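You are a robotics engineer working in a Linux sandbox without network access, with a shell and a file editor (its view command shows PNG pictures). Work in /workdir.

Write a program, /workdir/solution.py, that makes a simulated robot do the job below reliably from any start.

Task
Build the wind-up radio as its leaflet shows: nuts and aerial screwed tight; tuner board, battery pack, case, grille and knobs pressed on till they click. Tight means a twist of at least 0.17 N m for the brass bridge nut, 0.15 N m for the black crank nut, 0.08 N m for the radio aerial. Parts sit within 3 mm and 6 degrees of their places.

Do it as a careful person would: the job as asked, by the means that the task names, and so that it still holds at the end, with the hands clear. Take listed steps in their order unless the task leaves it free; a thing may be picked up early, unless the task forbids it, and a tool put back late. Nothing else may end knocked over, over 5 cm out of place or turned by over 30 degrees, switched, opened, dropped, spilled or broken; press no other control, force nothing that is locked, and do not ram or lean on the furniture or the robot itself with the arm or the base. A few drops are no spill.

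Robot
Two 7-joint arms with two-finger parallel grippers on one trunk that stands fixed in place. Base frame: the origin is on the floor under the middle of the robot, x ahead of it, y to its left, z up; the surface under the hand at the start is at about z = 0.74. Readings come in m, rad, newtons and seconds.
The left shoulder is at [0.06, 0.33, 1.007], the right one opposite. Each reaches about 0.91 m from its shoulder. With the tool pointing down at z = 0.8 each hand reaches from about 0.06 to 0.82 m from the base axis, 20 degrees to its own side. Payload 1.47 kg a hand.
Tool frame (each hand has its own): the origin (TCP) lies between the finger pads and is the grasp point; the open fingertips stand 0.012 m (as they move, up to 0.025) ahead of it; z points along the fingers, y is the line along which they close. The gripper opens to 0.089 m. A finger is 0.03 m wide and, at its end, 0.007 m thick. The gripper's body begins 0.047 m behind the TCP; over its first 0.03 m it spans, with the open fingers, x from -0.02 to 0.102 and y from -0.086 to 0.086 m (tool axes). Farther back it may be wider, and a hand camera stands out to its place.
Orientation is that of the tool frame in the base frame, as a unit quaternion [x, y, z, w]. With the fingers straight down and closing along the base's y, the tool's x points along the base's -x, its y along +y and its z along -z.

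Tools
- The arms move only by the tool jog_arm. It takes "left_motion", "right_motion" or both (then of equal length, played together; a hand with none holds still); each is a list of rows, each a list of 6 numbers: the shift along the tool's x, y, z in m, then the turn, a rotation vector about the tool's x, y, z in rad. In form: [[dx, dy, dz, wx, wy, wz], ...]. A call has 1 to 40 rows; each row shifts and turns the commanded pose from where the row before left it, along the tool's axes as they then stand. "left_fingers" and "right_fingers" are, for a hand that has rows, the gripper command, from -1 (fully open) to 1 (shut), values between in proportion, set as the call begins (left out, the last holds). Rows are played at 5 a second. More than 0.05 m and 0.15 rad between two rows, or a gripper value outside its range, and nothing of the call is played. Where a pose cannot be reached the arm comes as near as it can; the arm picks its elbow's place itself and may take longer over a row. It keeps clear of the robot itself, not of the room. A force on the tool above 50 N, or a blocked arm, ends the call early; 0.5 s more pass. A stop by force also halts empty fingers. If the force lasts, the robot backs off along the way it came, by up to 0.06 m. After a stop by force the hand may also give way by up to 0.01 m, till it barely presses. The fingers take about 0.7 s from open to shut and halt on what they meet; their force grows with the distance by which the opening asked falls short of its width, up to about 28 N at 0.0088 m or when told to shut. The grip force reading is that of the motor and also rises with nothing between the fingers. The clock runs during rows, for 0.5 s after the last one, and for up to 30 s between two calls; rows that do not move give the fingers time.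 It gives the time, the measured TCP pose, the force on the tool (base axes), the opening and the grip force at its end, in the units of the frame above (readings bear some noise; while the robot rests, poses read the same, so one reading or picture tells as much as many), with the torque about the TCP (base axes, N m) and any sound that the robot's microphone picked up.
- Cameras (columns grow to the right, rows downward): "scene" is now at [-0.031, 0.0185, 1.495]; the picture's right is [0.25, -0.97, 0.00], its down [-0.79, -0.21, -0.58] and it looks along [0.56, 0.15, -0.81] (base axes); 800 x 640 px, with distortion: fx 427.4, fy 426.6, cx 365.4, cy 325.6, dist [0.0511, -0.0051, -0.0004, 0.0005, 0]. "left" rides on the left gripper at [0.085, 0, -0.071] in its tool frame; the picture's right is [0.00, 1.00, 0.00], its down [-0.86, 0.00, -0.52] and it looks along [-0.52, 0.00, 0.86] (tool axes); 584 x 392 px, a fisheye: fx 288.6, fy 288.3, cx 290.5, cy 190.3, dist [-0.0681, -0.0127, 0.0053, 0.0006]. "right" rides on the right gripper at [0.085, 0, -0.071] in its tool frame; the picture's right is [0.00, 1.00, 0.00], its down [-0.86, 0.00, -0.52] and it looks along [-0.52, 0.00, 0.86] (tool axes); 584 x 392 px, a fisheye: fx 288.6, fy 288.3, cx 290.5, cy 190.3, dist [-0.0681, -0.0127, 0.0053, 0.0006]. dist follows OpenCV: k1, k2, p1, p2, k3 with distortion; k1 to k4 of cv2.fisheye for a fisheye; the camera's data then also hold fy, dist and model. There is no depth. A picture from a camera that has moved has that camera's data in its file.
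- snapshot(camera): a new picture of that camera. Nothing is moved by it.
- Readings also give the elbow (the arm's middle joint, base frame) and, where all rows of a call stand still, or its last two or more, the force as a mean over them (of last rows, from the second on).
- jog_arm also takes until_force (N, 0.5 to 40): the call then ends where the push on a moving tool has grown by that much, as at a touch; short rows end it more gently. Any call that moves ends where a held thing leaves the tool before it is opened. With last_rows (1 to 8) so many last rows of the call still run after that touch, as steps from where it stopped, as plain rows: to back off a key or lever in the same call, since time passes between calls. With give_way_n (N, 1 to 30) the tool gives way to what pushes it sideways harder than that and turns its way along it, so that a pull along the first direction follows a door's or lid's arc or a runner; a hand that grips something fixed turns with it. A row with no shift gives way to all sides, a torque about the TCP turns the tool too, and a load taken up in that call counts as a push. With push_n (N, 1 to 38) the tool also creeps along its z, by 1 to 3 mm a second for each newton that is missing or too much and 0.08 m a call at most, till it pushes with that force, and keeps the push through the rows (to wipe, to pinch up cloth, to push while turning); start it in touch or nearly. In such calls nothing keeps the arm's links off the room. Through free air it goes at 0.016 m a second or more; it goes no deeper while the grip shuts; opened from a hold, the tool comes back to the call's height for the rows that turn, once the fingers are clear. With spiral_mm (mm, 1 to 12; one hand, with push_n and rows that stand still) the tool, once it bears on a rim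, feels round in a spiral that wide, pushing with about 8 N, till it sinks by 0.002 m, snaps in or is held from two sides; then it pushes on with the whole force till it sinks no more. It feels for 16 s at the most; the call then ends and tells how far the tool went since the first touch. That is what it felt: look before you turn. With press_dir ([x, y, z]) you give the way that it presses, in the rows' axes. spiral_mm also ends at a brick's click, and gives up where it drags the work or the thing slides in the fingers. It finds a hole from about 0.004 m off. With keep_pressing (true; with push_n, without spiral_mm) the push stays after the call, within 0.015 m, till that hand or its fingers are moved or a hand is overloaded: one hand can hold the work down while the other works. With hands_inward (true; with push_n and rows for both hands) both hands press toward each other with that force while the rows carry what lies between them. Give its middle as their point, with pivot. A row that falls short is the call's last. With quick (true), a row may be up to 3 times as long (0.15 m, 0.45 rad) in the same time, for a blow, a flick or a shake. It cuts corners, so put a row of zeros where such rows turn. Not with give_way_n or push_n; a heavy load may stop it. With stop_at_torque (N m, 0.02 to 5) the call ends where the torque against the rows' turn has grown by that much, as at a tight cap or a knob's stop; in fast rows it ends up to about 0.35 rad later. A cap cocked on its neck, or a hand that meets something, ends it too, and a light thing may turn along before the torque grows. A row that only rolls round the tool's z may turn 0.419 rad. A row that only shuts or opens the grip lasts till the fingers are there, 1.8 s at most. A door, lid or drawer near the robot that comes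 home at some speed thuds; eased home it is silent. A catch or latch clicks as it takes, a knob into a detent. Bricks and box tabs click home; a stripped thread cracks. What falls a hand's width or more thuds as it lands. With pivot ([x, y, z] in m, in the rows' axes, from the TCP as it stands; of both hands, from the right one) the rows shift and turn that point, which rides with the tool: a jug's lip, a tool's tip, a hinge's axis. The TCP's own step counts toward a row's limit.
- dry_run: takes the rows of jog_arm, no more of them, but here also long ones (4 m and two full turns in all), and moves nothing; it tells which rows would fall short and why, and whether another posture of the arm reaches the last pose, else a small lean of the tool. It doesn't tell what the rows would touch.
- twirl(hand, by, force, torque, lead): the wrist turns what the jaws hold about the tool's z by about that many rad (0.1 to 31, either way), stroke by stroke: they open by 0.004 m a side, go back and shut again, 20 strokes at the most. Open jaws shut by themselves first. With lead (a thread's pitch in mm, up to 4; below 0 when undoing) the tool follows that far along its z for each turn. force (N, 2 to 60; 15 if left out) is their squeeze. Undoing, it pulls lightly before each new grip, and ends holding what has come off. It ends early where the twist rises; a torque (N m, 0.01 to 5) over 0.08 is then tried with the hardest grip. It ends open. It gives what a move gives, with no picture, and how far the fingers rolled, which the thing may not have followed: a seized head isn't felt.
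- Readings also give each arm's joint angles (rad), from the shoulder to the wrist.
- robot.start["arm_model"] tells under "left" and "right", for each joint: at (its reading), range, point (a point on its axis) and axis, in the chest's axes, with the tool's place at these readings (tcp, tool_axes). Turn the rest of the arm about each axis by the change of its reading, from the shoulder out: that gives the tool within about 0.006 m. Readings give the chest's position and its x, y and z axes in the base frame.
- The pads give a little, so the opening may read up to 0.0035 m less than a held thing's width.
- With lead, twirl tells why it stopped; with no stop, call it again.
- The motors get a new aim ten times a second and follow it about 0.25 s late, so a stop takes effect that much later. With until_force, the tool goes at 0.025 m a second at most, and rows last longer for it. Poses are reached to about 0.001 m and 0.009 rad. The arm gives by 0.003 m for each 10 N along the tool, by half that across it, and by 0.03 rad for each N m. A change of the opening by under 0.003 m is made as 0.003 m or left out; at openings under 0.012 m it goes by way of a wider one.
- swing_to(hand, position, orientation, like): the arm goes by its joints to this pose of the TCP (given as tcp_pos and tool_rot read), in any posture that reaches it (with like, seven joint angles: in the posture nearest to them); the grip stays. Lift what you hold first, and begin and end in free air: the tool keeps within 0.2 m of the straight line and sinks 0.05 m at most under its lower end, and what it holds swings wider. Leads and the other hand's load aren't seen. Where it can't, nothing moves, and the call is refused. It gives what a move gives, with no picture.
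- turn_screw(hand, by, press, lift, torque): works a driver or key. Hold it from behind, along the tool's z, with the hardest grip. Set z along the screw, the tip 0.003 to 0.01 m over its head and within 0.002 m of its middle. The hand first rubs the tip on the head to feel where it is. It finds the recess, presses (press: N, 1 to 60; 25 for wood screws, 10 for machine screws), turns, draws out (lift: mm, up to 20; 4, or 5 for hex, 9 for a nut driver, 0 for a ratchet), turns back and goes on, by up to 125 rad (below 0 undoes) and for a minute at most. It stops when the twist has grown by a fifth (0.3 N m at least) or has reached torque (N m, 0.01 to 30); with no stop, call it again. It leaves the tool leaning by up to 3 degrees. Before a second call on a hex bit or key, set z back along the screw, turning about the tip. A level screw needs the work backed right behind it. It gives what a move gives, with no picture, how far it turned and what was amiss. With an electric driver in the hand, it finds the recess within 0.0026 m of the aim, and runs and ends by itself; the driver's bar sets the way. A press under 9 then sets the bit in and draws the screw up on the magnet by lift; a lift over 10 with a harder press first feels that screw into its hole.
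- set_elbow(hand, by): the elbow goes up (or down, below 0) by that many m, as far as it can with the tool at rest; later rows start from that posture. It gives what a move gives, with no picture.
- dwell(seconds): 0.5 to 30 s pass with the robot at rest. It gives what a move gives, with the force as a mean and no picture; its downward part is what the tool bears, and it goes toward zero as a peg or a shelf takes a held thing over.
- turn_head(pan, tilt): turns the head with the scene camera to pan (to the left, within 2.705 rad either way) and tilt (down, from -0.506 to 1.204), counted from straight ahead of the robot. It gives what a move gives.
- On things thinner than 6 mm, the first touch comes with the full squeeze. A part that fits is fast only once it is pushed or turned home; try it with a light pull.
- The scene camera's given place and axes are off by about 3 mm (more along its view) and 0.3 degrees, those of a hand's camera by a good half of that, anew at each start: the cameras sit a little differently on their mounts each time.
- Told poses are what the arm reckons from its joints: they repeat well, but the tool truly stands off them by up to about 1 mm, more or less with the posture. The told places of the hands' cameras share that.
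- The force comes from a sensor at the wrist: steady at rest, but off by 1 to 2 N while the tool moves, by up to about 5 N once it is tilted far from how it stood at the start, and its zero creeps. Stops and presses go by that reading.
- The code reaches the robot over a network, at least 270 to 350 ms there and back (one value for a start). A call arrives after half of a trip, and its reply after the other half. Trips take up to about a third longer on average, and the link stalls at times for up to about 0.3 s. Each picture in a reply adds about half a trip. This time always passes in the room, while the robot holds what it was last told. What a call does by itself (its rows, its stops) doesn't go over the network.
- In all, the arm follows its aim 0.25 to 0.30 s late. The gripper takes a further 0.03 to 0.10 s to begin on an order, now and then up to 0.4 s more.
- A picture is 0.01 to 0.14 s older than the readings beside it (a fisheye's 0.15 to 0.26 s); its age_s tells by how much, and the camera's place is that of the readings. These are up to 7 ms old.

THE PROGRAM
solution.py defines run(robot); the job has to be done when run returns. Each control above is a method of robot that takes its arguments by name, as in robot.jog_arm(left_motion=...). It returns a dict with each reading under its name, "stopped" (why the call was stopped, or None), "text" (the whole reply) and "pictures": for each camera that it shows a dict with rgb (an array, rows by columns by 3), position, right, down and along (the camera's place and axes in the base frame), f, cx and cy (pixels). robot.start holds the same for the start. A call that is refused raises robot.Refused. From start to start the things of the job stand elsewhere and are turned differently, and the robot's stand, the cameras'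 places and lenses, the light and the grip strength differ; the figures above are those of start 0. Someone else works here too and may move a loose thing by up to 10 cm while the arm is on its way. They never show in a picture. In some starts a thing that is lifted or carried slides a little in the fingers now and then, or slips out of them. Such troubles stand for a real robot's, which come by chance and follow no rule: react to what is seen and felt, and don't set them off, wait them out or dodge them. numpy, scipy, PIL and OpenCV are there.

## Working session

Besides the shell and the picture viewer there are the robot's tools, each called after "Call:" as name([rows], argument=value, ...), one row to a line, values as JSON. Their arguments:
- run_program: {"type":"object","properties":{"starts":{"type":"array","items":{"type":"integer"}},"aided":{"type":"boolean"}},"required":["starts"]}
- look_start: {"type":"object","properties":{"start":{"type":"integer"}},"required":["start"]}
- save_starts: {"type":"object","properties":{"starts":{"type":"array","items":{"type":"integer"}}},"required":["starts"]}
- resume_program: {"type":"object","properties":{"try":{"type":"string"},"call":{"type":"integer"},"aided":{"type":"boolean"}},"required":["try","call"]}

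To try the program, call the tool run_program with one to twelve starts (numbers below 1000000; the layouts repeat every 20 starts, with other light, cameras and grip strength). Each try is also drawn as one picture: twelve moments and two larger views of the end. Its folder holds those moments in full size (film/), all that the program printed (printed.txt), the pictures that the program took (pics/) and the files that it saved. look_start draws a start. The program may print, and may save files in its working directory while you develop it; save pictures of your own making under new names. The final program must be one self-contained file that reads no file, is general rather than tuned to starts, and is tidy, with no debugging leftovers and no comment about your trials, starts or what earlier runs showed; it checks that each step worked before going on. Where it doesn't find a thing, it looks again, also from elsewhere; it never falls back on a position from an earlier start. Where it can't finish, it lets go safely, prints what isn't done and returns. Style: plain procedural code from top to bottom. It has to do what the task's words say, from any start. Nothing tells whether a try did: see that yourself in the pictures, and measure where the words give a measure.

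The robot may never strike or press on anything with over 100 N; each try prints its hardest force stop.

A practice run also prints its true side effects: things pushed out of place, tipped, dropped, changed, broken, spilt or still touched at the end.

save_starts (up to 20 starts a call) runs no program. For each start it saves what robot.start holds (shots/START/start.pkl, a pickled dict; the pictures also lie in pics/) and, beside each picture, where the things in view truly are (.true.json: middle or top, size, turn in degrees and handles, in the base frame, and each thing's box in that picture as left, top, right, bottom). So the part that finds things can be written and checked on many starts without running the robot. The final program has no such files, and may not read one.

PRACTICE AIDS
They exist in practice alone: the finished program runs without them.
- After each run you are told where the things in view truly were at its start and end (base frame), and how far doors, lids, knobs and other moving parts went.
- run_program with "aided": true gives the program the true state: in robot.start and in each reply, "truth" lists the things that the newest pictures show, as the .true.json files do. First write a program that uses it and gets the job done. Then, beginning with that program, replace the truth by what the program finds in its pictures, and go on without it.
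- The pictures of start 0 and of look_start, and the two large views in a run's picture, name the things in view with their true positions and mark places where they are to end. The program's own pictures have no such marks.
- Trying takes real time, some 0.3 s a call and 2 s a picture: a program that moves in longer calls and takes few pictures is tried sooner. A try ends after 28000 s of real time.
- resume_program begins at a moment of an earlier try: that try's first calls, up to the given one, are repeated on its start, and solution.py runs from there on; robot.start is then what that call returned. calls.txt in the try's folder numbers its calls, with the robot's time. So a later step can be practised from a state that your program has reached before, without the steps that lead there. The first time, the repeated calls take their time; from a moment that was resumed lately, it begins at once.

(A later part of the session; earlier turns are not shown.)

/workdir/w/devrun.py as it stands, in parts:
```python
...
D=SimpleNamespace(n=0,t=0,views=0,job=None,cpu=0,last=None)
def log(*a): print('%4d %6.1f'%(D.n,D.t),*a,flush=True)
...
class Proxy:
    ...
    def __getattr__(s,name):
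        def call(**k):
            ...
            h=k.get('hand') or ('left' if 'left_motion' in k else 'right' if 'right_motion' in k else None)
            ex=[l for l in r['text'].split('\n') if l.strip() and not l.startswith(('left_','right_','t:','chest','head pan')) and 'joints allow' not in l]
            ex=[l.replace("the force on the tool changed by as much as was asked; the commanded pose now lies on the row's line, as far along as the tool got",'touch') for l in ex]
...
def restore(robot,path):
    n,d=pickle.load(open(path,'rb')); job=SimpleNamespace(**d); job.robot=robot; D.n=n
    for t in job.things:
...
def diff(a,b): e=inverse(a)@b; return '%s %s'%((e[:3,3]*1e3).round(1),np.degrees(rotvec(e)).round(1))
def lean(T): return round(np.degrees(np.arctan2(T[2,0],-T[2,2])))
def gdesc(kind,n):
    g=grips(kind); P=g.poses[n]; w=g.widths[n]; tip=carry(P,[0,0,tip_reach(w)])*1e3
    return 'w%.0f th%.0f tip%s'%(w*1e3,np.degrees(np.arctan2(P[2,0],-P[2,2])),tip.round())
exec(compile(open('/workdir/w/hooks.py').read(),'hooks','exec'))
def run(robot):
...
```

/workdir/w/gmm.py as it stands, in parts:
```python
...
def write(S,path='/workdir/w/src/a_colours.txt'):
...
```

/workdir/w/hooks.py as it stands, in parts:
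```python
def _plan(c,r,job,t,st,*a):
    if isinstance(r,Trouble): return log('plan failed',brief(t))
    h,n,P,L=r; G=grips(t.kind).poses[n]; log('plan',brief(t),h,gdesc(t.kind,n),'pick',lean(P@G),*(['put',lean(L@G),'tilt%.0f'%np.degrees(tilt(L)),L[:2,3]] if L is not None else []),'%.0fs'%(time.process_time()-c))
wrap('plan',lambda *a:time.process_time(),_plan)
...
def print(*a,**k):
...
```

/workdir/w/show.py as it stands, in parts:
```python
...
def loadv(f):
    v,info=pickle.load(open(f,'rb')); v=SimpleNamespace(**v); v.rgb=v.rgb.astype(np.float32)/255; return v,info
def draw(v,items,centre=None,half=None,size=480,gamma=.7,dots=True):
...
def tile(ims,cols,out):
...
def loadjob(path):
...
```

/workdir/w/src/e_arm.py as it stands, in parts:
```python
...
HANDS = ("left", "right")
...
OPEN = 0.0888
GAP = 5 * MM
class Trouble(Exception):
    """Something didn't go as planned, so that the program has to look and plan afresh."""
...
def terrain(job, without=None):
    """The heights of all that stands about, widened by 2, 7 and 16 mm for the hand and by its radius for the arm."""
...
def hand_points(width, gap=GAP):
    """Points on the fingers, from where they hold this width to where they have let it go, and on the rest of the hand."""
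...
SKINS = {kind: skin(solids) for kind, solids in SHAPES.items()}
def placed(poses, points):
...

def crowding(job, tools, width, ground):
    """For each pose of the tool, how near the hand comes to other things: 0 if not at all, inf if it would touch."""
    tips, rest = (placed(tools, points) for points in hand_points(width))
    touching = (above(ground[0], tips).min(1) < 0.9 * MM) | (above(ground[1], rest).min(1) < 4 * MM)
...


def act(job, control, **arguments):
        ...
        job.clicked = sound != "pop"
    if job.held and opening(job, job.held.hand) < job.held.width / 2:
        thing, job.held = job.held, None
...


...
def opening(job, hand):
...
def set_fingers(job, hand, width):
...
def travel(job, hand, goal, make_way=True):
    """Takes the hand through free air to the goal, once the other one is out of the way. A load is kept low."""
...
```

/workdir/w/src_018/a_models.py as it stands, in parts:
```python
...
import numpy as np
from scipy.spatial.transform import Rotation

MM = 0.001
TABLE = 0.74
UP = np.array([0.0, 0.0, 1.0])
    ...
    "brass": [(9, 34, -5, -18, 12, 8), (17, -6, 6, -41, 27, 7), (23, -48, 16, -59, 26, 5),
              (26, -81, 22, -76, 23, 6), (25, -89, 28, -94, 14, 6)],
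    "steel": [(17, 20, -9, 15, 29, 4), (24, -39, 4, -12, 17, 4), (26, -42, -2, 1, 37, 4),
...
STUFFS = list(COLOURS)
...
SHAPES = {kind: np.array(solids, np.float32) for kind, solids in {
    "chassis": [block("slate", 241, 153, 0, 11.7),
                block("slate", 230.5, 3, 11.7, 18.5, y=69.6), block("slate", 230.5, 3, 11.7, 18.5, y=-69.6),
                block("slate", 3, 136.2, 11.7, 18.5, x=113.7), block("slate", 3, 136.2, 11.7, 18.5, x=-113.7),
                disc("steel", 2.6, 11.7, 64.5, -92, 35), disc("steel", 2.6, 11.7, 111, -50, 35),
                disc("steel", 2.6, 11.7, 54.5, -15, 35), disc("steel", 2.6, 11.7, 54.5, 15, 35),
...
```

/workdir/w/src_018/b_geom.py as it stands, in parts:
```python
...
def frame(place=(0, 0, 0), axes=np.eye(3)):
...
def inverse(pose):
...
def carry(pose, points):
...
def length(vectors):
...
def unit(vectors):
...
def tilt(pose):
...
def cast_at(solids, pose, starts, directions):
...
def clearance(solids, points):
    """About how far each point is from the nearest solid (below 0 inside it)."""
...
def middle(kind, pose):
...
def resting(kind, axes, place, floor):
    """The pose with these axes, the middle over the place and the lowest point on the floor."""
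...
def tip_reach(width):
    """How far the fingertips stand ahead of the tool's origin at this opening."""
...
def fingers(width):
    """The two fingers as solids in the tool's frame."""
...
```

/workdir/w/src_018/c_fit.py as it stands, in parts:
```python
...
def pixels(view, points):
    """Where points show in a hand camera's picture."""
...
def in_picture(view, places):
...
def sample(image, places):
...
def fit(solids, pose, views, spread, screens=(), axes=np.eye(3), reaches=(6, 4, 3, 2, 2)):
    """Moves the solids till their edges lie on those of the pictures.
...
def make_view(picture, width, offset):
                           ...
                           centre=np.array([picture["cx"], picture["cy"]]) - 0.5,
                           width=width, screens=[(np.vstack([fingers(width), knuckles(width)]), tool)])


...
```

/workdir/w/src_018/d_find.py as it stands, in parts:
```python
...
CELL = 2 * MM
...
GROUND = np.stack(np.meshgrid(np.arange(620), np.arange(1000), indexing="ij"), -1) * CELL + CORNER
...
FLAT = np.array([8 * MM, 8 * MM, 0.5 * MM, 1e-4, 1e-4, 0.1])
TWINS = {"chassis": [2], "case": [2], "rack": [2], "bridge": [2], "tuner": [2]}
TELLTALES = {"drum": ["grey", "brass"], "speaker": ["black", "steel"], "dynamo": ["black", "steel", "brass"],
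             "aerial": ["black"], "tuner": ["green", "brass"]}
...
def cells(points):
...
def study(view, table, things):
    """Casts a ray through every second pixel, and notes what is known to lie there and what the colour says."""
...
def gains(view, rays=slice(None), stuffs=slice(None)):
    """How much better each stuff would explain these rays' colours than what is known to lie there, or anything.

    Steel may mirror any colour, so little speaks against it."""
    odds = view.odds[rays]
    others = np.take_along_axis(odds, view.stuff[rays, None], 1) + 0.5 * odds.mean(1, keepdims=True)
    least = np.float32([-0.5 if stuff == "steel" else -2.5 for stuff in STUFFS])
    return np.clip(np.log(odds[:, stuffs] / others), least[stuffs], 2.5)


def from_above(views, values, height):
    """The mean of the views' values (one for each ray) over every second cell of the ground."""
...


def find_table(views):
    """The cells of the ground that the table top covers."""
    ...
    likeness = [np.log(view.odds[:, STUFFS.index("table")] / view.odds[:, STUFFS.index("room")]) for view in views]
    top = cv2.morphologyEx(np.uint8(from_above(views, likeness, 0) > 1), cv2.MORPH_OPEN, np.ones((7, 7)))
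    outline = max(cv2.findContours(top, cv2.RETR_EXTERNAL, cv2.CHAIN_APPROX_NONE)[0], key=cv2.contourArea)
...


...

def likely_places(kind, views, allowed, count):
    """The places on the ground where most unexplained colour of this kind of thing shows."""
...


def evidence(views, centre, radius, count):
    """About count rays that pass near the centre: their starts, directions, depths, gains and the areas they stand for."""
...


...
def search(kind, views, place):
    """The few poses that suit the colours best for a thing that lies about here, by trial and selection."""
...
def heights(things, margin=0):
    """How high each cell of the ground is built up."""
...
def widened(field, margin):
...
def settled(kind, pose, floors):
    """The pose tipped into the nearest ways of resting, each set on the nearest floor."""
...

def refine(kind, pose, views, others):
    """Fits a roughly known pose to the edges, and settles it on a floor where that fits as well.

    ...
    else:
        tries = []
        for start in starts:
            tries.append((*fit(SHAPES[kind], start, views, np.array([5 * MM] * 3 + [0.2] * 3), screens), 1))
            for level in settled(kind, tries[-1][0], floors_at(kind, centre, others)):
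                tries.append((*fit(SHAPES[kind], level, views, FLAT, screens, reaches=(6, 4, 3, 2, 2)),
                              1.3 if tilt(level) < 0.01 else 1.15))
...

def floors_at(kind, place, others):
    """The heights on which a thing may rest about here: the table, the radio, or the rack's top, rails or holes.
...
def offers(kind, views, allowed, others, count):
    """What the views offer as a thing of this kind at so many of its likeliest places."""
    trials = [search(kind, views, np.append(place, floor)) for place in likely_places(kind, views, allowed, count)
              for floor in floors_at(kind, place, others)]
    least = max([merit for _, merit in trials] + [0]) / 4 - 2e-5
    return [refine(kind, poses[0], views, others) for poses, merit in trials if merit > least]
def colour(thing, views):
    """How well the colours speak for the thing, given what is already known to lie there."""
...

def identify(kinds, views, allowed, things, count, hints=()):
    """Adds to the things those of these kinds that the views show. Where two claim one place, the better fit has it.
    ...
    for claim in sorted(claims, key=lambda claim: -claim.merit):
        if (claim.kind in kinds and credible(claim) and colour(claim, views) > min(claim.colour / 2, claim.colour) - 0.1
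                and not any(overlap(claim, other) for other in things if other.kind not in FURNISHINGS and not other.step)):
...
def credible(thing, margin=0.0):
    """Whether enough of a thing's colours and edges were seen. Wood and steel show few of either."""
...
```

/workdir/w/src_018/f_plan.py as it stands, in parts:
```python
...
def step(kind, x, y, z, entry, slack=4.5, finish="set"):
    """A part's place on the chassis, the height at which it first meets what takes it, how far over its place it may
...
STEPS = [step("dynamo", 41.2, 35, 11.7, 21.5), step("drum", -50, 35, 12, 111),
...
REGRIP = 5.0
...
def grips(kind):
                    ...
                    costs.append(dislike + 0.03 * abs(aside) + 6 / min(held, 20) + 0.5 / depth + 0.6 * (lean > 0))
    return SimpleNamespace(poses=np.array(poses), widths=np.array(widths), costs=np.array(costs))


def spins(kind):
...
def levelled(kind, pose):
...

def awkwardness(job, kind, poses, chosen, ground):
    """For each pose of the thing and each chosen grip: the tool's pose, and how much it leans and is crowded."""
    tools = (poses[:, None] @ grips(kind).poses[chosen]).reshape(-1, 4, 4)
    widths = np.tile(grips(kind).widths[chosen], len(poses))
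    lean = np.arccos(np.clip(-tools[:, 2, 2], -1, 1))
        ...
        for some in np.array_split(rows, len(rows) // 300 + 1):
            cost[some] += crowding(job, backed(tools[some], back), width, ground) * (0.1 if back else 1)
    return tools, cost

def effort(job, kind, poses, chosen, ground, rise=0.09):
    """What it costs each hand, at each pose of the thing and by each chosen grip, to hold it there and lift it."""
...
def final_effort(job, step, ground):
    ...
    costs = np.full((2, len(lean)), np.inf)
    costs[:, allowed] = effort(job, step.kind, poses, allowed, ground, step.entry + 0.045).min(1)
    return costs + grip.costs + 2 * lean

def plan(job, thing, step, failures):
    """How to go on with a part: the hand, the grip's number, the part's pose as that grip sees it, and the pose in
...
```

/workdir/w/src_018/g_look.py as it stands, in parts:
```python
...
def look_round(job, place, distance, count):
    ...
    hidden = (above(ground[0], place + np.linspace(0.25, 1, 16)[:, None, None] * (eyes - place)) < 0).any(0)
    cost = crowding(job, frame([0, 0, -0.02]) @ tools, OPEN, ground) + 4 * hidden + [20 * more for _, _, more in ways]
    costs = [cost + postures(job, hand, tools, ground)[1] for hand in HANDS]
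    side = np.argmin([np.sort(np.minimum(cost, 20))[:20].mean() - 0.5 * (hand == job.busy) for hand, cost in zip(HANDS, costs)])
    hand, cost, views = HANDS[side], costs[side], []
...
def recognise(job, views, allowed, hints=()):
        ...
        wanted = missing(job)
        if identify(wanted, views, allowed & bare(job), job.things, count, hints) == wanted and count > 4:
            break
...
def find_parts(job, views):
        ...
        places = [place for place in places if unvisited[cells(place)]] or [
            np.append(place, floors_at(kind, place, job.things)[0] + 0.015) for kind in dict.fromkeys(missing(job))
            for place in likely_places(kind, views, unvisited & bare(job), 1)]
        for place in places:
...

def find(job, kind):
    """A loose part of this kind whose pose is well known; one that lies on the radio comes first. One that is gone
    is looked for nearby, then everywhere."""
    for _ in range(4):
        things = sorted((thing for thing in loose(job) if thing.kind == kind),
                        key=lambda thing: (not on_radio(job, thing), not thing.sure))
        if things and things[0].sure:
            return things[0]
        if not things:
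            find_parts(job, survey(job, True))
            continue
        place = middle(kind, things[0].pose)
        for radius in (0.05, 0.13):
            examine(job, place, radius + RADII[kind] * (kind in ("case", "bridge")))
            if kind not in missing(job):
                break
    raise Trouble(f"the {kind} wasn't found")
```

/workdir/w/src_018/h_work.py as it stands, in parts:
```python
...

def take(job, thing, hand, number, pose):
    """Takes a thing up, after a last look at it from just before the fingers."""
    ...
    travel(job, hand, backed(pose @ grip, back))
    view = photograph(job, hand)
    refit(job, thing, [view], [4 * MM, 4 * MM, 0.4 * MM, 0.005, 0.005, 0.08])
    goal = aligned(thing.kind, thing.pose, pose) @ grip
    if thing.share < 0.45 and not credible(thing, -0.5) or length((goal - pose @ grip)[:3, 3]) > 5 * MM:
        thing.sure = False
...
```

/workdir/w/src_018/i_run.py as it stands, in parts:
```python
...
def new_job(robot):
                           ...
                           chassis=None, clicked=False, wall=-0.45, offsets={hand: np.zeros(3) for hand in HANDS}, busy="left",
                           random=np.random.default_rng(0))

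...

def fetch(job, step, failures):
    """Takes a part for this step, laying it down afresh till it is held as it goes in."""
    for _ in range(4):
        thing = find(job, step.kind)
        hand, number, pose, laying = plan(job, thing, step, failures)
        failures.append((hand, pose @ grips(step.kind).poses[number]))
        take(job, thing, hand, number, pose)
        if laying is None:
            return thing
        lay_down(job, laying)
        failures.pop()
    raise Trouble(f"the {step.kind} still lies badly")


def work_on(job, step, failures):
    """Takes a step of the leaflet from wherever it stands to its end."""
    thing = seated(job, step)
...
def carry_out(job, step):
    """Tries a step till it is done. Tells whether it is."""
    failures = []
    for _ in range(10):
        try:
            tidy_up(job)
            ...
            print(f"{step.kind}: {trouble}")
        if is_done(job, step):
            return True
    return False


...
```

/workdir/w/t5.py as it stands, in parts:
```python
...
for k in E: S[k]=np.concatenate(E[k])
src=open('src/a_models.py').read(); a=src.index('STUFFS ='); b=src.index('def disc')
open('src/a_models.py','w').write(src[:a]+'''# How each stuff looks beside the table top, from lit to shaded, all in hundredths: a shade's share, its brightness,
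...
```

View /workdir/w/a.png

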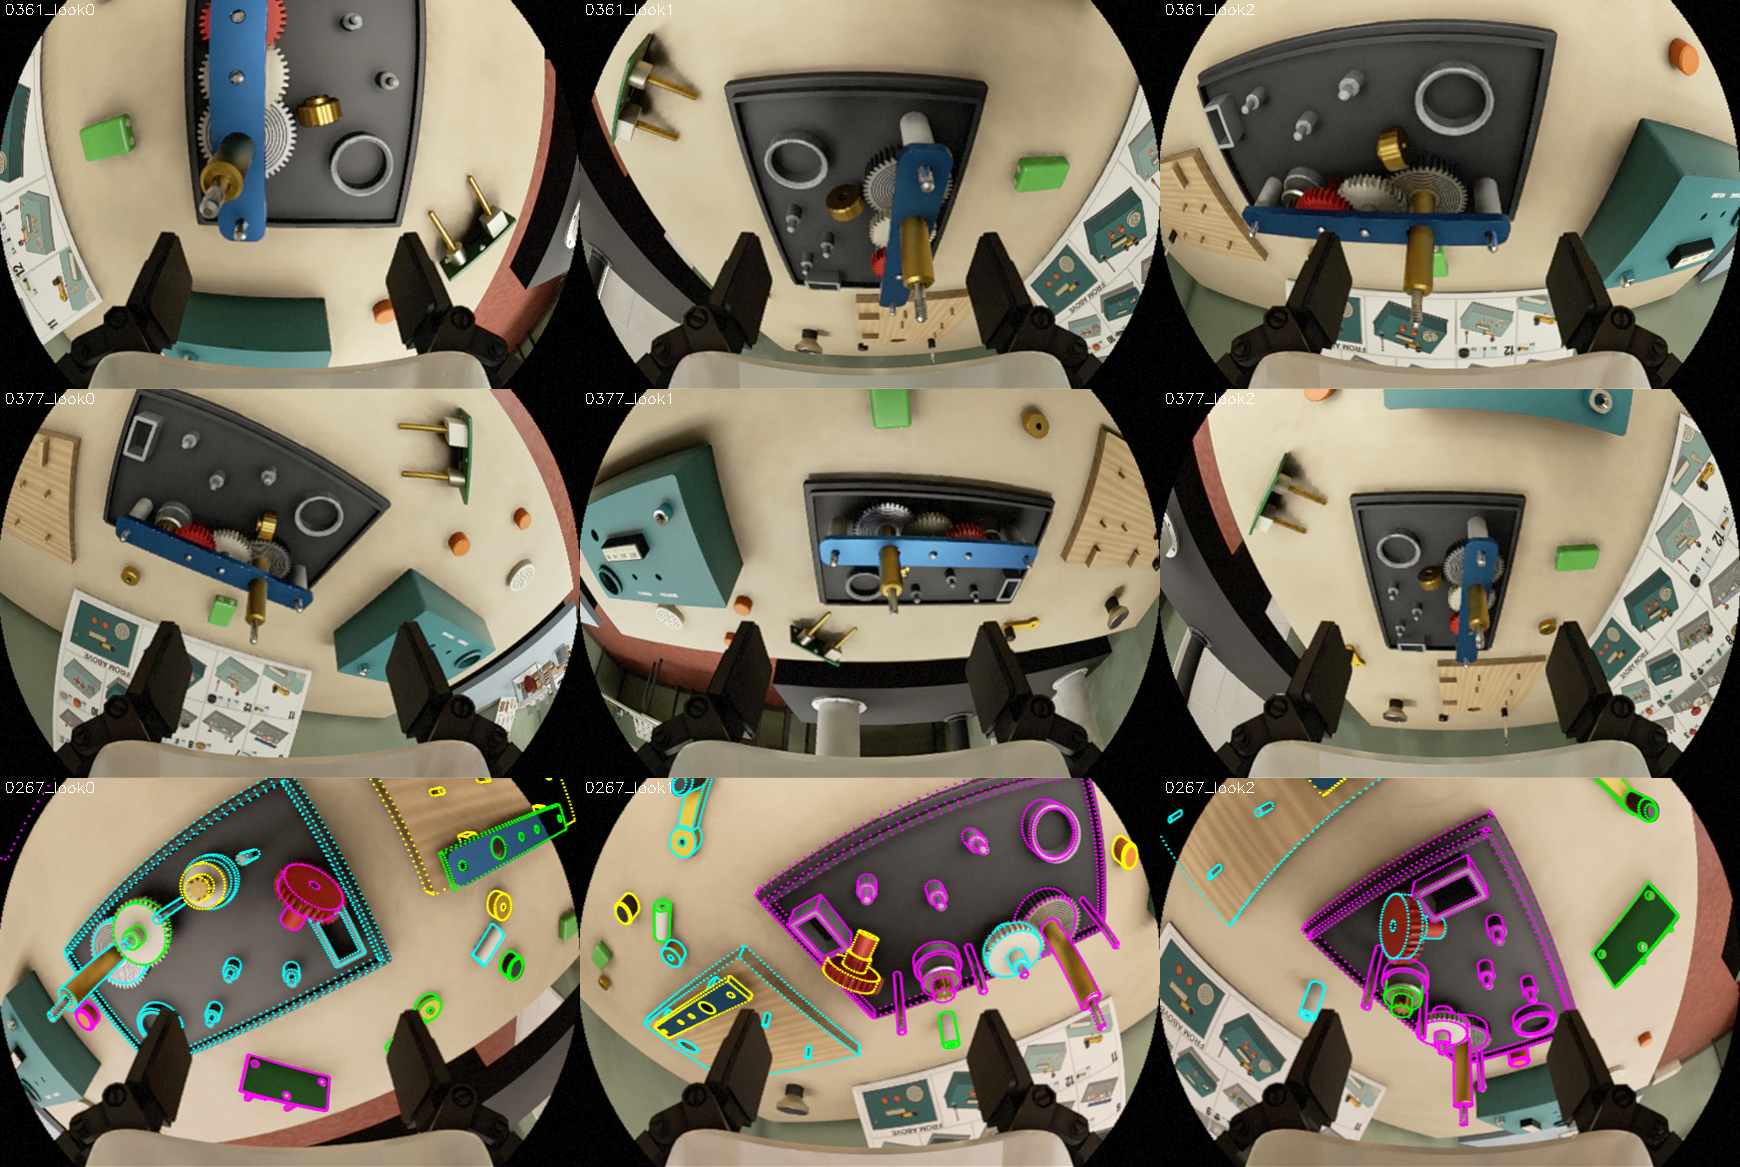

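```bash
cd /workdir/w; cat > t38.py <<'E'
from show import *
import show
job=loadjob('018_start2/s7')
views=[loadv(f)[0] for f in sorted(glob.glob('/workdir/runs/018_start2/v/0361_look*'))]
forget(job,[t for t in job.things if t.kind=='brass nut'])
for v in views: study(v,job.table,job.things)
place=np.array([.53,.26,.75]); allowed=job.open_ground&(length(GROUND-place[:2])<.06)&bare(job)
print(likely_places('brass nut',views,allowed,4))
def brief(t): return '%s%s tilt%.0f c%.1f s%.2f m%.1e'%(t.kind,(middle(t.kind,t.pose)*1e3).round(),np.degrees(tilt(t.pose)),t.colour,t.share,t.merit)
cl=offers('brass nut',views,allowed,job.things,4)
for c in cl: print(brief(c),credible(c),colour(c,views))
c=max(cl,key=lambda c:c.merit)
tile([draw(v,[(SHAPES[c.kind],c.pose)],middle(c.kind,c.pose),.04,400) for v in views],3,'a.png')
E
python3 t38.py
```

```text
[[0.52 0.23]]
brass nut[514. 234. 763.] tilt90 c0.3 s0.36 m7.4e-05 False 0.258432
```

View /workdir/w/a.png

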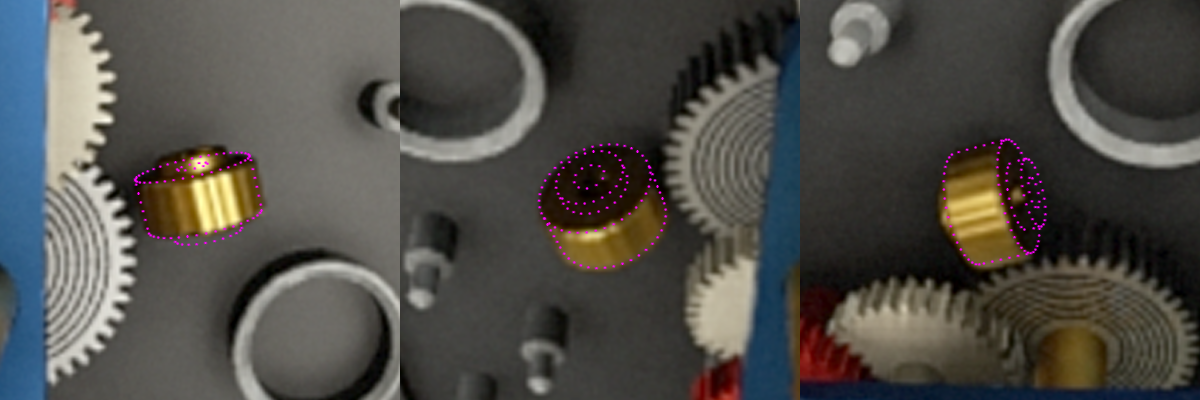

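```bash
cd /workdir/w; cat t24.py; echo ----; cat t30.py; ls ../runs | sed 's/_start.*//' | uniq -c | tr '\n' ' '; df -h /workdir | tail -1
```

```text
from show import *
KIND.update({'tuning knob':'knob'})
def check(run):
    s=int(run.split('start')[1]); f=sorted(glob.glob(f'../runs/{run}/*.pkl')); n,d=pickle.load(open([x for x in f if x.endswith(('/s1.pkl','/s0.pkl'))][0] if any(x.endswith(('/s1.pkl','/s0.pkl')) for x in f) else f[0],'rb')); job=SimpleNamespace(**d)
    tag=sorted(os.listdir(f'../runs/{run}/v'))[0][:4]
    views=[loadv(f)[0] for f in sorted(glob.glob(f'../runs/{run}/v/{tag}_look*.pkl'))]
    job.things=[t for t in job.things if t.kind in FURNISHINGS]; c=time.process_time()
    recognise(job,views,job.open_ground); out=[]
    T=[(KIND[t['name']],np.array(t['centre'])) for t in truth(s) if t['name'] in KIND]
    for t in loose(job):
        e=[length(p-middle(t.kind,t.pose)) for k,p in T if k==t.kind]
        if e and min(e)>4*MM: out.append('WRONG %s %.0fmm c%.1f s%.2f'%(t.kind,min(e)*1e3,t.colour,t.share))
        elif not credible(t,.5): out.append('weak %s %.1f'%(t.kind,t.colour+5*t.share))
    print(run,'missing',missing(job),out,'%.0fs'%(time.process_time()-c),flush=True)
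for r in sys.argv[1:]: check(r)
----
from t26 import *
# replay the in-hand fits and the seat checks, with negatives
import collections
S=collections.defaultdict(list)
for run in sys.argv[1:]:
    dumps=[(pickle.load(open(f'../runs/{run}/s{k}.pkl','rb'))[0],k) for k in range(19) if os.path.exists(f'../runs/{run}/s{k}.pkl')]
    last=None
    for f in sorted(glob.glob(f'../runs/{run}/v/*.pkl')):
        n=int(os.path.basename(f)[:4]); ks=[k for m,k in dumps if m<n]
        if not ks or not f.endswith(('radio.pkl','seat0.pkl','pick0.pkl')): continue
        k=ks[-1]; v,i=loadv(f); job=loadjob(f'{run}/s{k}')
        if f.endswith('pick0.pkl'): last=None
        if i.get('load'):
            kind,c,h=i['load']; t=next(t for t in loose(job) if t.kind==kind); t.gripped=c if last is None else last; job.held=t; v.screens=v.screens[:1]; g0=t.gripped
            if not isinstance(i['after'],Exception): place_radio(job,i['after'])
            sight_load(job,v); last=t.gripped; d=(middle(kind,t.in_hand)-middle(kind,g0))*1e3; r=np.degrees(rotvec(t.in_hand@inverse(g0)))
            if t.gripped is not g0 or t.share<.3: print(run,n,kind,'%.2f'%t.share,t.scores,d.round(1),r.round(1))
        elif f.endswith('seat0.pkl'):
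            place_radio(job,i['before']@inverse(STEPS[k].place)); job.things=[t for t in job.things if t.kind!=i['kind'] or t.step]
            for j in range(k,min(k+4,19)):
                st=STEPS[j]
                if j>k and (k<12<=j or j==12): continue
                t=SimpleNamespace(kind=st.kind,pose=job.chassis.pose@st.place,step=st,height=0)
                if not in_picture(v,pixels(v,middle(t.kind,t.pose))) or not unhidden(v,middle(t.kind,t.pose)[None],v.screens[:1])[0]: continue
                job.things.append(t); still_there(job,t,[v],[0.3*MM,0.3*MM,4*MM,.005,.005,.05]); S[st.kind,j==k].append('%.1f/%.2f/%.0f'%(t.colour,t.share,(t.pose[2,3]-TABLE-st.place[2,3])*1e3))
                if j>k: job.things.pop()
for k in sorted(S): print(k,' '.join(S[k]).replace('/0.','/.'))
      1 002       3 003       4 004      12 005       1 006       2 007       1 008       1 009       1 010       4 011       8 012       6 013       1 014       1 015       1 016       1 017       8 018       2 019 /dev/vda        252G  6.2G   76G   8% /
```

```bash
cd /workdir/w; python3 - <<'E'
def sub(p,*pairs):
    s=open(p).read()
    for a,b in pairs:
        assert s.count(a)==1,(p,s.count(a),a[:60]); s=s.replace(a,b)
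    open(p,'w').write(s)
def between(p,a,b,new):
    s=open(p).read(); i=s.index(a); j=s.index(b,i) if b else len(s); open(p,'w').write(s[:i]+new+s[j:])
open('ed.py','w').write('''def sub(p,*pairs):
    s=open(p).read()
    for a,b in pairs:
        assert s.count(a)==1,(p,s.count(a),a[:60]); s=s.replace(a,b)
    open(p,'w').write(s)
def between(p,a,b,new):
    s=open(p).read(); i=s.index(a); j=s.index(b,i) if b else len(s); open(p,'w').write(s[:i]+new+s[j:])
''')
sub('src/a_models.py',('''              (26, -81, 22, -76, 23, 6), (25, -89, 28, -94, 14, 6)],''','''              (26, -81, 22, -76, 23, 6), (25, -89, 28, -94, 14, 6), (6, -160, 28, -35, 25, 14)],'''),
 ("from scipy.spatial","from scipy.ndimage import maximum_filter1d\nfrom scipy.spatial"))
sub('src/c_fit.py',("width=width, screens=","width=width, grounds={}, screens="))
p='src/d_find.py'
sub(p,('"tuner": [2]}\n','"tuner": [2],\n         "brass nut": [0], "black nut": [0], "knob": [0], "grille": [0]}\n'),
 ('''    Steel may mirror any colour, so little speaks against it."""''','''    Bright metal may mirror any colour, so little speaks against it."""'''),
 ('''[-0.5 if stuff == "steel" else -2.5 for stuff in STUFFS]''','''[{"steel": -0.5, "brass": -1.5}.get(stuff, -2.5) for stuff in STUFFS]'''),
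 ("from_above(views, likeness, 0)","from_above(views, likeness, layers([])[0])"))
between(p,"def from_above(","def find_table(",'''def from_above(views, values, level):
    """The mean of the views' values (one for each ray) at these heights over every second cell of the ground."""
    points, total, weight = np.dstack([GROUND[::2, ::2], level]), 0, 1
    for view, value in zip(views, values):
        if level.tobytes() not in view.grounds:
            places = pixels(view, points)
            view.grounds[level.tobytes()] = places / 2, in_picture(view, places) / length(points - view.eye) ** 4
        places, nearness = view.grounds[level.tobytes()]
        seen = (view.depth > 0).astype(np.float32)
        both = sample(np.stack([seen * value, seen], 1).reshape(*view.size, 2).astype(np.float32), places)
        total, weight = total + both[..., 0] * nearness, weight + both[..., 1] * nearness
    return total / weight


def layers(things):
    """How high a loose thing may lie over every second cell: on the broad tops, and on or among the built-in parts."""
    top = heights([thing for thing in things if thing.kind in ("chassis", "case", "rack") or thing.step])[::2, ::2]
    broad, narrow = (cv2.morphologyEx(top, cv2.MORPH_OPEN, np.ones((size, size))) for size in (15, 3))
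    narrow = np.maximum(cv2.dilate(narrow * (narrow > broad + 0.012), np.ones((5, 5))), broad)
    return [broad, (broad + narrow) / 2, narrow] if any(thing.step for thing in things) else [broad]


''')
between(p,"def likely_places(","def evidence(",'''def likely_places(kind, views, allowed, things, count):
    """The places on the ground, or on what stands there, where most unexplained colour of this kind of thing shows."""
    stuffs = [STUFFS.index(stuff) for stuff in TELLTALES.get(kind, [STUFFS[int(SHAPES[kind][0, 7])]])]
    values = [np.maximum(gains(view, stuffs=stuffs).max(1), -0.1) * view.purity
              * ((view.stuff != STUFFS.index("room")) | (kind == "tuner")) for view in views]
    reach = np.sort(np.ptp(HULLS[kind], axis=0))[1] / (6 * CELL)
    levels, peaks = np.array(layers(things)), []
    for number, level in enumerate(levels):
        votes = from_above(views, values, level + (0.012 if number else 0.018))
        votes = cv2.GaussianBlur(votes, (0, 0), reach) - cv2.GaussianBlur(np.maximum(votes, 0), (0, 0), 2.5 * reach)
        votes *= allowed[::2, ::2] & ((level > levels[0]) | (number == 0))
        peaks.append(votes * (votes == widened(votes, max(2 * reach, 5) * CELL)))
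    peaks = np.ravel(peaks)
    best = np.argsort(-peaks)[:count + len(levels) - 1]
    level, row, column = np.unravel_index(best[peaks[best] > max(peaks.max() / (2 * count), 0)], levels.shape)
    return np.column_stack([GROUND[2 * row, 2 * column], levels[level, row, column]])


''')
sub(p,('''        tries = []
        for start in starts:
            tries.append((*fit(SHAPES[kind], start, views, np.array([5 * MM] * 3 + [0.2] * 3), screens), 1))
            for level in settled(kind, tries[-1][0], floors_at(kind, centre, others)):
''','''        tries, floors = [], floors_at(kind, centre, others)
        for start in starts:
            free, share = fit(SHAPES[kind], start, views, np.array([5 * MM] * 3 + [0.2] * 3), screens)
            tries.append((free, share, 1 if propped(kind, free, floors[0], screens) else 0.7))
            for level in settled(kind, free, floors):
'''),
('''def refine(kind''','''def propped(kind, pose, floor, screens):
    """Whether the thing touches another one above its floor, so that it may lean."""
    hull = carry(pose, HULLS[kind])
    hull = hull[hull[:, 2] > floor + 4 * MM]
    return any(clearance(solids, carry(inverse(at), hull)).min(initial=1) < 3 * MM for solids, at in screens)


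def refine(kind'''),
('''    trials = [search(kind, views, np.append(place, floor)) for place in likely_places(kind, views, allowed, count)
              for floor in floors_at(kind, place, others)]
''','''    trials = []
    for place in likely_places(kind, views, allowed, others, count):
        floors = floors_at(kind, place, others)
        trials += [search(kind, views, np.append(place[:2], floor)) for floor in (floors if place[2] < floors[0] + 5 * MM else place[2:])]
'''),
("def identify(kinds, views, allowed, things, count, hints=()):","def identify(kinds, views, allowed, things, count, hints=(), margin=0.0):"),
("claim.kind in kinds and credible(claim) and","claim.kind in kinds and credible(claim, margin) and"))
p='src/g_look.py'
sub(p,("job.things, count, hints) == wanted","job.things, count, hints, -job.leniency) == wanted"),
('''            np.append(place, floors_at(kind, place, job.things)[0] + 0.015) for kind in dict.fromkeys(missing(job))
            for place in likely_places(kind, views, unvisited & bare(job), 1)]''','''            place + 0.015 * UP for kind in dict.fromkeys(missing(job))
            for place in likely_places(kind, views, unvisited & bare(job), job.things, 1)[:1]]'''),
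("+ [20 * more for _, _, more in ways]\n","+ [20 * more for _, _, more in ways]\n    cost += 0.3 * job.random.random(len(cost))\n"))
between(p,"def find(job, kind)",None,'''def find(job, kind):
    """A loose part of this kind whose pose is well known; one that lies on the radio comes first. One that is gone
    is looked for nearby, then everywhere, with ever less evidence asked for."""
    for attempt in range(6):
        things = [thing for thing in loose(job) if thing.kind == kind]
        doubtful = [thing for thing in things if not thing.sure]
        if doubtful:
            place = middle(kind, doubtful[0].pose)
            for radius in (0.05, 0.13):
                examine(job, place, radius + RADII[kind] * (kind in ("case", "bridge")))
                if kind not in missing(job):
                    break
        elif things and (kind not in missing(job) or attempt > 3):
            return max(things, key=lambda thing: on_radio(job, thing))
        else:
            job.leniency = min(job.leniency + 0.45, 1.4)
            find_parts(job, survey(job, True))
    raise Trouble(f"the {kind} wasn't found")
''')
p='src/f_plan.py'
sub(p,("return SimpleNamespace(poses=np.array(poses), widths=np.array(widths), costs=np.array(costs))\n",'''return SimpleNamespace(poses=np.array(poses), widths=np.array(widths), costs=np.array(costs), gap=GAP)


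def pinches(kind, pose):
    """Like grips, but any way at all to pinch a thing from above as it lies, with the fingers barely open."""
    closings = [pose[:3, 2], *(pose @ spins(kind)[:12])[:, :3, 1]] if kind in ROUND else pose[:3, :3].T
    centre, ticks, poses, widths, costs = middle(kind, pose), np.arange(-54, 55) * MM, [], [], []
    for closing, lean in itertools.product(closings, np.radians(range(-48, 49, 12))):
        if abs(closing[2]) > 0.5:
            continue
        along = rot(lean * closing) @ unit(closing * closing[2] - UP)
        axes = np.column_stack([np.cross(closing, along), closing, along])
        plane = centre + ticks[:, None, None] * axes[:, 0] + ticks[:, None] * along
        faces = [0.2 - cast_at(SHAPES[kind], pose, plane + 0.2 * side * closing, -side * closing)[0] for side in (1, -1)]
        faces = np.maximum.accumulate(np.maximum(faces, -1), 2)
        held, swept = maximum_filter1d(faces, 23, 1)[:, ::4, :-5:2], maximum_filter1d(faces, 35, 1)[:, ::4, 5::2]
        top = ((carry(pose, HULLS[kind]) - centre) @ along).min()
        for row, column in np.argwhere((held > -1).all(0) & (swept - held < 0.3 * MM).all(0) & (held.sum(0) < OPEN - 6 * MM)):
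            aside, tip, width = ticks[4 * row], ticks[2 * column + 4], round(held[:, row, column].sum(), 3)
            if tip - top < 0.05:
                place = centre + axes @ [aside, -np.diff(held[:, row, column])[0] / 2, tip - tip_reach(width)]
                poses += [inverse(pose) @ frame(place, axes * [side, side, 1]) for side in (1, -1)]
                widths += [width] * 2
                costs += [80 * np.hypot(aside, tip - 8 * MM)] * 2
    return SimpleNamespace(poses=np.reshape(poses, (-1, 4, 4)), widths=np.array(widths), costs=np.array(costs), gap=2.5 * MM)
'''),
("def awkwardness(job, kind, poses, chosen, ground):","def awkwardness(job, grip, poses, chosen, ground):"),
("poses[:, None] @ grips(kind).poses[chosen]","poses[:, None] @ grip.poses[chosen]"),("np.tile(grips(kind).widths[chosen]","np.tile(grip.widths[chosen]"),
("backed(tools[some], back), width, ground)","backed(tools[some], back), width, ground, grip.gap)"),
("def effort(job, kind, poses,","def effort(job, grip, poses,"),("awkwardness(job, kind, poses, chosen, ground)\n    costs","awkwardness(job, grip, poses, chosen, ground)\n    costs"),
("effort(job, step.kind, poses, allowed","effort(job, grip, poses, allowed"))
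between(p,"def plan(",None,'''def move_plan(cost, side, grip, number, pose, laying=None):
    """A way to go on with a part: the hand, its grip on the part, the part's pose as that grip sees it, and the pose
    in which to lay it down afresh (None if it goes straight to its place)."""
    return SimpleNamespace(cost=cost, hand=HANDS[side], grip=grip.poses[number], width=grip.widths[number], gap=grip.gap,
                           pose=pose, laying=laying)


def taking_effort(job, grip, poses, chosen, ground):
    """The effort of taking a part, which grows the more the try is like one that has failed."""
    costs = effort(job, grip, poses, chosen, ground)
    for hand, failed in job.failures:
        likeness = np.einsum("pij,gjk,ik->pg", poses[:, :3, :3], grip.poses[chosen, :3, :3], failed[:3, :3])
        costs[HANDS.index(hand)] += 0.5 + 2.5 * np.exp(3 * (likeness - 3)) + 0.5 * job.random.random(likeness.shape)
    return costs


def plan(job, thing, step):
    """The best way to go on with a part: straight to its place, by way of the table, or just out of a tight spot."""
    kind, ground, grip = thing.kind, terrain(job, thing), grips(thing.kind)
    poses = levelled(kind, thing.pose) @ spins(kind)[:12 if kind in ROUND else 1]
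    final, spots, plans = final_effort(job, step, ground), free_spots(job, thing, seats(job, step)[0]), []
    chosen = np.flatnonzero(np.isfinite(final).any(0))
    direct = taking_effort(job, grip, poses, chosen, ground) + final[:, None, chosen]
    if np.isfinite(direct).any():
        side, spin, number = np.unravel_index(direct.argmin(), direct.shape)
        plans.append(move_plan(direct.min(), side, grip, chosen[number], poses[spin]))
    if spots and direct.min(initial=np.inf) > final.min() + REGRIP + 3:
        plans += detours(job, kind, poses, final, spots, ground)
    if spots and (not plans or len(job.failures) % 4 == 3):
        plans = rescues(job, kind, poses[0], spots, ground) or plans
    if not plans:
        thing.sure = False
        raise Trouble(f"no way was found to take the {kind}")
    return min(plans, key=lambda plan: plan.cost)


def laid_out(kind, attitude, spots):
    """The poses of a thing with this attitude on the table, at each spot and turned twelve ways about the vertical."""
    lying = np.array([resting(kind, yaw @ attitude, (0, 0), TABLE) for yaw in rot(np.outer(np.arange(12) * np.pi / 6, UP))])
    return np.concatenate([frame([*place, 0]) @ lying for place, _ in spots])


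def laying_effort(job, kind, grip, number, start, lying, ground):
    """What it costs each hand to bring a part by this grip from its start to each of these poses on the table."""
    turn = 3 - np.trace(lying[:, :3, :3] @ start[:3, :3].T, axis1=1, axis2=2)
    taken = (ground[2][cells(placed(lying, SKINS[kind]))] > TABLE + MM).any(1)
    return effort(job, grip, lying, [number], ground)[..., 0] + np.where(taken, np.inf, 0.15 * turn)


def detours(job, kind, poses, final, spots, ground):
    """Good plans for laying a part down so that it can be taken better."""
    grip, plans = grips(kind), []
    stands, axes, outcomes, risks = layings(kind)
    every, bare = np.arange(len(grip.costs)), [np.full_like(ground[0], TABLE)] * 4

    def on_bare_table(attitudes):
        lying = np.array([resting(kind, attitude, (0.5, 0.2), TABLE) for attitude in attitudes])
        return awkwardness(job, grip, lying, every, bare)[1].reshape(len(lying), -1)

    taking, laying, onward = on_bare_table(stands), on_bare_table(axes) + risks[:, None] + grip.costs + REGRIP, final
    for _ in range(3):
        prospects = laying + (taking + onward.min(0)).min(1)[outcomes, None]
        onward = np.minimum(final, prospects.min(0) + REGRIP)
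    chosen = np.flatnonzero(np.isfinite(prospects.min(0)))
    first = taking_effort(job, grip, poses, chosen, ground)

    @functools.cache
    def afterwards(outcome):
        costs = taking[outcome] + onward
        numbers = np.unique(np.argsort(costs + 0.3 * job.random.random(costs.shape))[:, :8])
        costs = effort(job, grip, laid_out(kind, stands[outcome], spots), numbers, ground) + onward[:, None, numbers]
        costs = costs.min((0, 2)).reshape(len(spots), -1) + [[cost] for _, cost in spots]
        return costs.min(1).repeat(costs.shape[1]) if kind in ROUND and abs(stands[outcome][2, 2]) > 0.99 else costs.ravel()

    hopes = first.min(1) + prospects.min(0)[chosen]
    for side, column in zip(*np.unravel_index(np.argsort(hopes.ravel())[:40], hopes.shape)):
        if hopes[side, column] >= min([plan.cost for plan in plans] + [np.inf]) - 4:
            break
        number, start = chosen[column], poses[first[side, :, column].argmin()]
        for way in np.argsort(prospects[:, number])[:4]:
            if np.isfinite(prospects[way, number]):
                lying = laid_out(kind, axes[way], spots)
                costs = (laying_effort(job, kind, grip, number, start, lying, ground)[side] + afterwards(outcomes[way])
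                         + first[side, :, column].min() + risks[way] + grip.costs[number] + REGRIP)
                if np.isfinite(costs.min()):
                    plans.append(move_plan(costs.min(), side, grip, number, start, lying[costs.argmin()]))
    return plans


def rescues(job, kind, pose, spots, ground):
    """Good plans for picking a part out of a tight spot, to lay it down in the open just as it is."""
    grip, lying, plans = pinches(kind, pose), laid_out(kind, pose[:3, :3], spots), []
    first = taking_effort(job, grip, pose[None], np.arange(len(grip.costs)), ground)[:, 0] + grip.costs
    for side, number in zip(*np.unravel_index(np.argsort(first.ravel())[:20], first.shape)):
        costs = (laying_effort(job, kind, grip, number, pose, lying, ground)[side] + first[side, number]
                 + np.repeat([cost for _, cost in spots], len(lying) // len(spots)))
        if np.isfinite(costs.min()):
            plans.append(move_plan(costs.min(), side, grip, number, pose, lying[costs.argmin()]))
    return plans
''')
sub('src/e_arm.py',("def crowding(job, tools, width, ground):","def crowding(job, tools, width, ground, gap=GAP):"),("for points in hand_points(width))","for points in hand_points(width, gap))"),
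('''    if job.held and opening(job, job.held.hand) < job.held.width / 2:''','''    if "right forearm leant" in job.reading["text"]:
        job.wall += 0.015
    if job.held and opening(job, job.held.hand) < job.held.width / 2:'''))
p='src/h_work.py'
between(p,"def take(job","    view = photograph(job, hand)\n    refit",'''def take(job, thing, way):
    """Takes a thing up in the planned way, after a last look at it from just before the fingers."""
    hand, grip, pose = way.hand, way.grip, way.pose
    thing.hand, thing.width, back = hand, way.width, stand_off(thing, pose @ grip)
    set_fingers(job, hand, thing.width + 2 * way.gap)
    travel(job, hand, backed(pose @ grip, back))
''')
sub(p,("not credible(thing, -0.5) or","not credible(thing, -0.5 - job.leniency) or"))
p='src/i_run.py'
sub(p,("random=np.random.default_rng(0))","failures=[], leniency=0.0, random=np.random.default_rng(0))"),
("def fetch(job, step, failures):","def fetch(job, step):"),
('''        hand, number, pose, laying = plan(job, thing, step, failures)
        failures.append((hand, pose @ grips(step.kind).poses[number]))
        take(job, thing, hand, number, pose)
        if laying is None:
            return thing
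        lay_down(job, laying)
        failures.pop()
''','''        way = plan(job, thing, step)
        job.failures.append((way.hand, way.pose @ way.grip))
        take(job, thing, way)
        if way.laying is None:
            return thing
        lay_down(job, way.laying)
        job.failures = []
'''),("def work_on(job, step, failures):","def work_on(job, step):"),("fetch(job, step, failures)\n","fetch(job, step)\n"),
('''    failures = []
    for _ in range(10):
''','''    job.failures, job.leniency, begun = [], 0.0, job.reading["t"]
    for _ in range(14):
'''),("work_on(job, step, failures)\n","work_on(job, step)\n"),
('''        if is_done(job, step):
            return True
    return False
''','''        if is_done(job, step) or job.reading["t"] > begun + PATIENCE:
            break
    return is_done(job, step)
'''),("the job\n\n\n","the job\n\nPATIENCE = 1500\n\n\n"))
sub('hooks.py',('''    h,n,P,L=r; G=grips(t.kind).poses[n]; log('plan',brief(t),h,gdesc(t.kind,n),''','''    h,G,P,L=r.hand,r.grip,r.pose,r.laying; log('plan',brief(t),h,'cost %.1f'%r.cost,'RESCUE'*(r.gap<GAP),gdesc(G,r.width),'''))
sub('devrun.py',('''def gdesc(kind,n):
    g=grips(kind); P=g.poses[n]; w=g.widths[n]; tip''','''def gdesc(P,w):
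    tip'''),("job.robot=robot; D.n=n","job.robot=robot; D.n=n; job.failures=[]; job.leniency=0"),
("and 'joints allow' not in l]","and 'joints allow' not in l and not l.startswith(('hardest press','stops so far'))]"))
sub('show.py',("v.rgb=v.rgb.astype(np.float32)/255;","v.rgb=v.rgb.astype(np.float32)/255; v.grounds={};"),("job=SimpleNamespace(**d)\n","job=SimpleNamespace(**d); job.failures=[]; job.leniency=0\n"))
sub('t24.py',("job=SimpleNamespace(**d)\n","job=SimpleNamespace(**d); job.leniency=0\n"))
sub('t38.py',("allowed,4))","allowed,job.things,4))"))
E
python3 t38.py; cat > t39.py <<'E'
from show import *
job=loadjob('018_start10/end'); t=[x for x in job.things if x.kind=='red gear'][0]
c=time.process_time(); w=plan(job,t,STEPS[3]); T=w.pose@w.grip; print(w.cost,w.hand,w.width,w.gap,T,w.laying,time.process_time()-c)
views=[loadv(f)[0] for f in sorted(glob.glob('/workdir/runs/018_start10/v/0267_look*'))]
for v in views: v.screens=v.screens[:1]
ims=[draw(v,[(SHAPES[t.kind],t.pose),(fingers(w.width+2*w.gap),T)],middle(t.kind,t.pose),.06,400) for v in views]
Image.fromarray(np.vstack([np.array(Image.open('a.png')),np.hstack(ims)])).save('a.png')
E
python3 t39.py
```

```text
[[0.52 0.23 0.75]
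 [0.52 0.23 0.76]
 [0.52 0.23 0.76]]
brass nut[514. 231. 763.] tilt90 c0.9 s0.46 m3.7e-04 False 0.9295922
brass nut[514. 231. 763.] tilt90 c0.9 s0.46 m3.6e-04 False 0.93204457
brass nut[515. 231. 763.] tilt90 c0.9 s0.46 m3.7e-04 False 0.93749607
4.084128241845497 left 0.037 0.0025 [[ 0.54 -0.84  0.    0.57]
 [-0.84 -0.54  0.    0.12]
 [ 0.    0.   -1.    0.79]
 [ 0.    0.    0.    1.  ]] [[-0.24 -0.84  0.49  0.41]
 [ 0.37 -0.54 -0.75  0.37]
 [ 0.9   0.    0.44  0.75]
 [ 0.    0.    0.    1.  ]] 7.602909823999999
```

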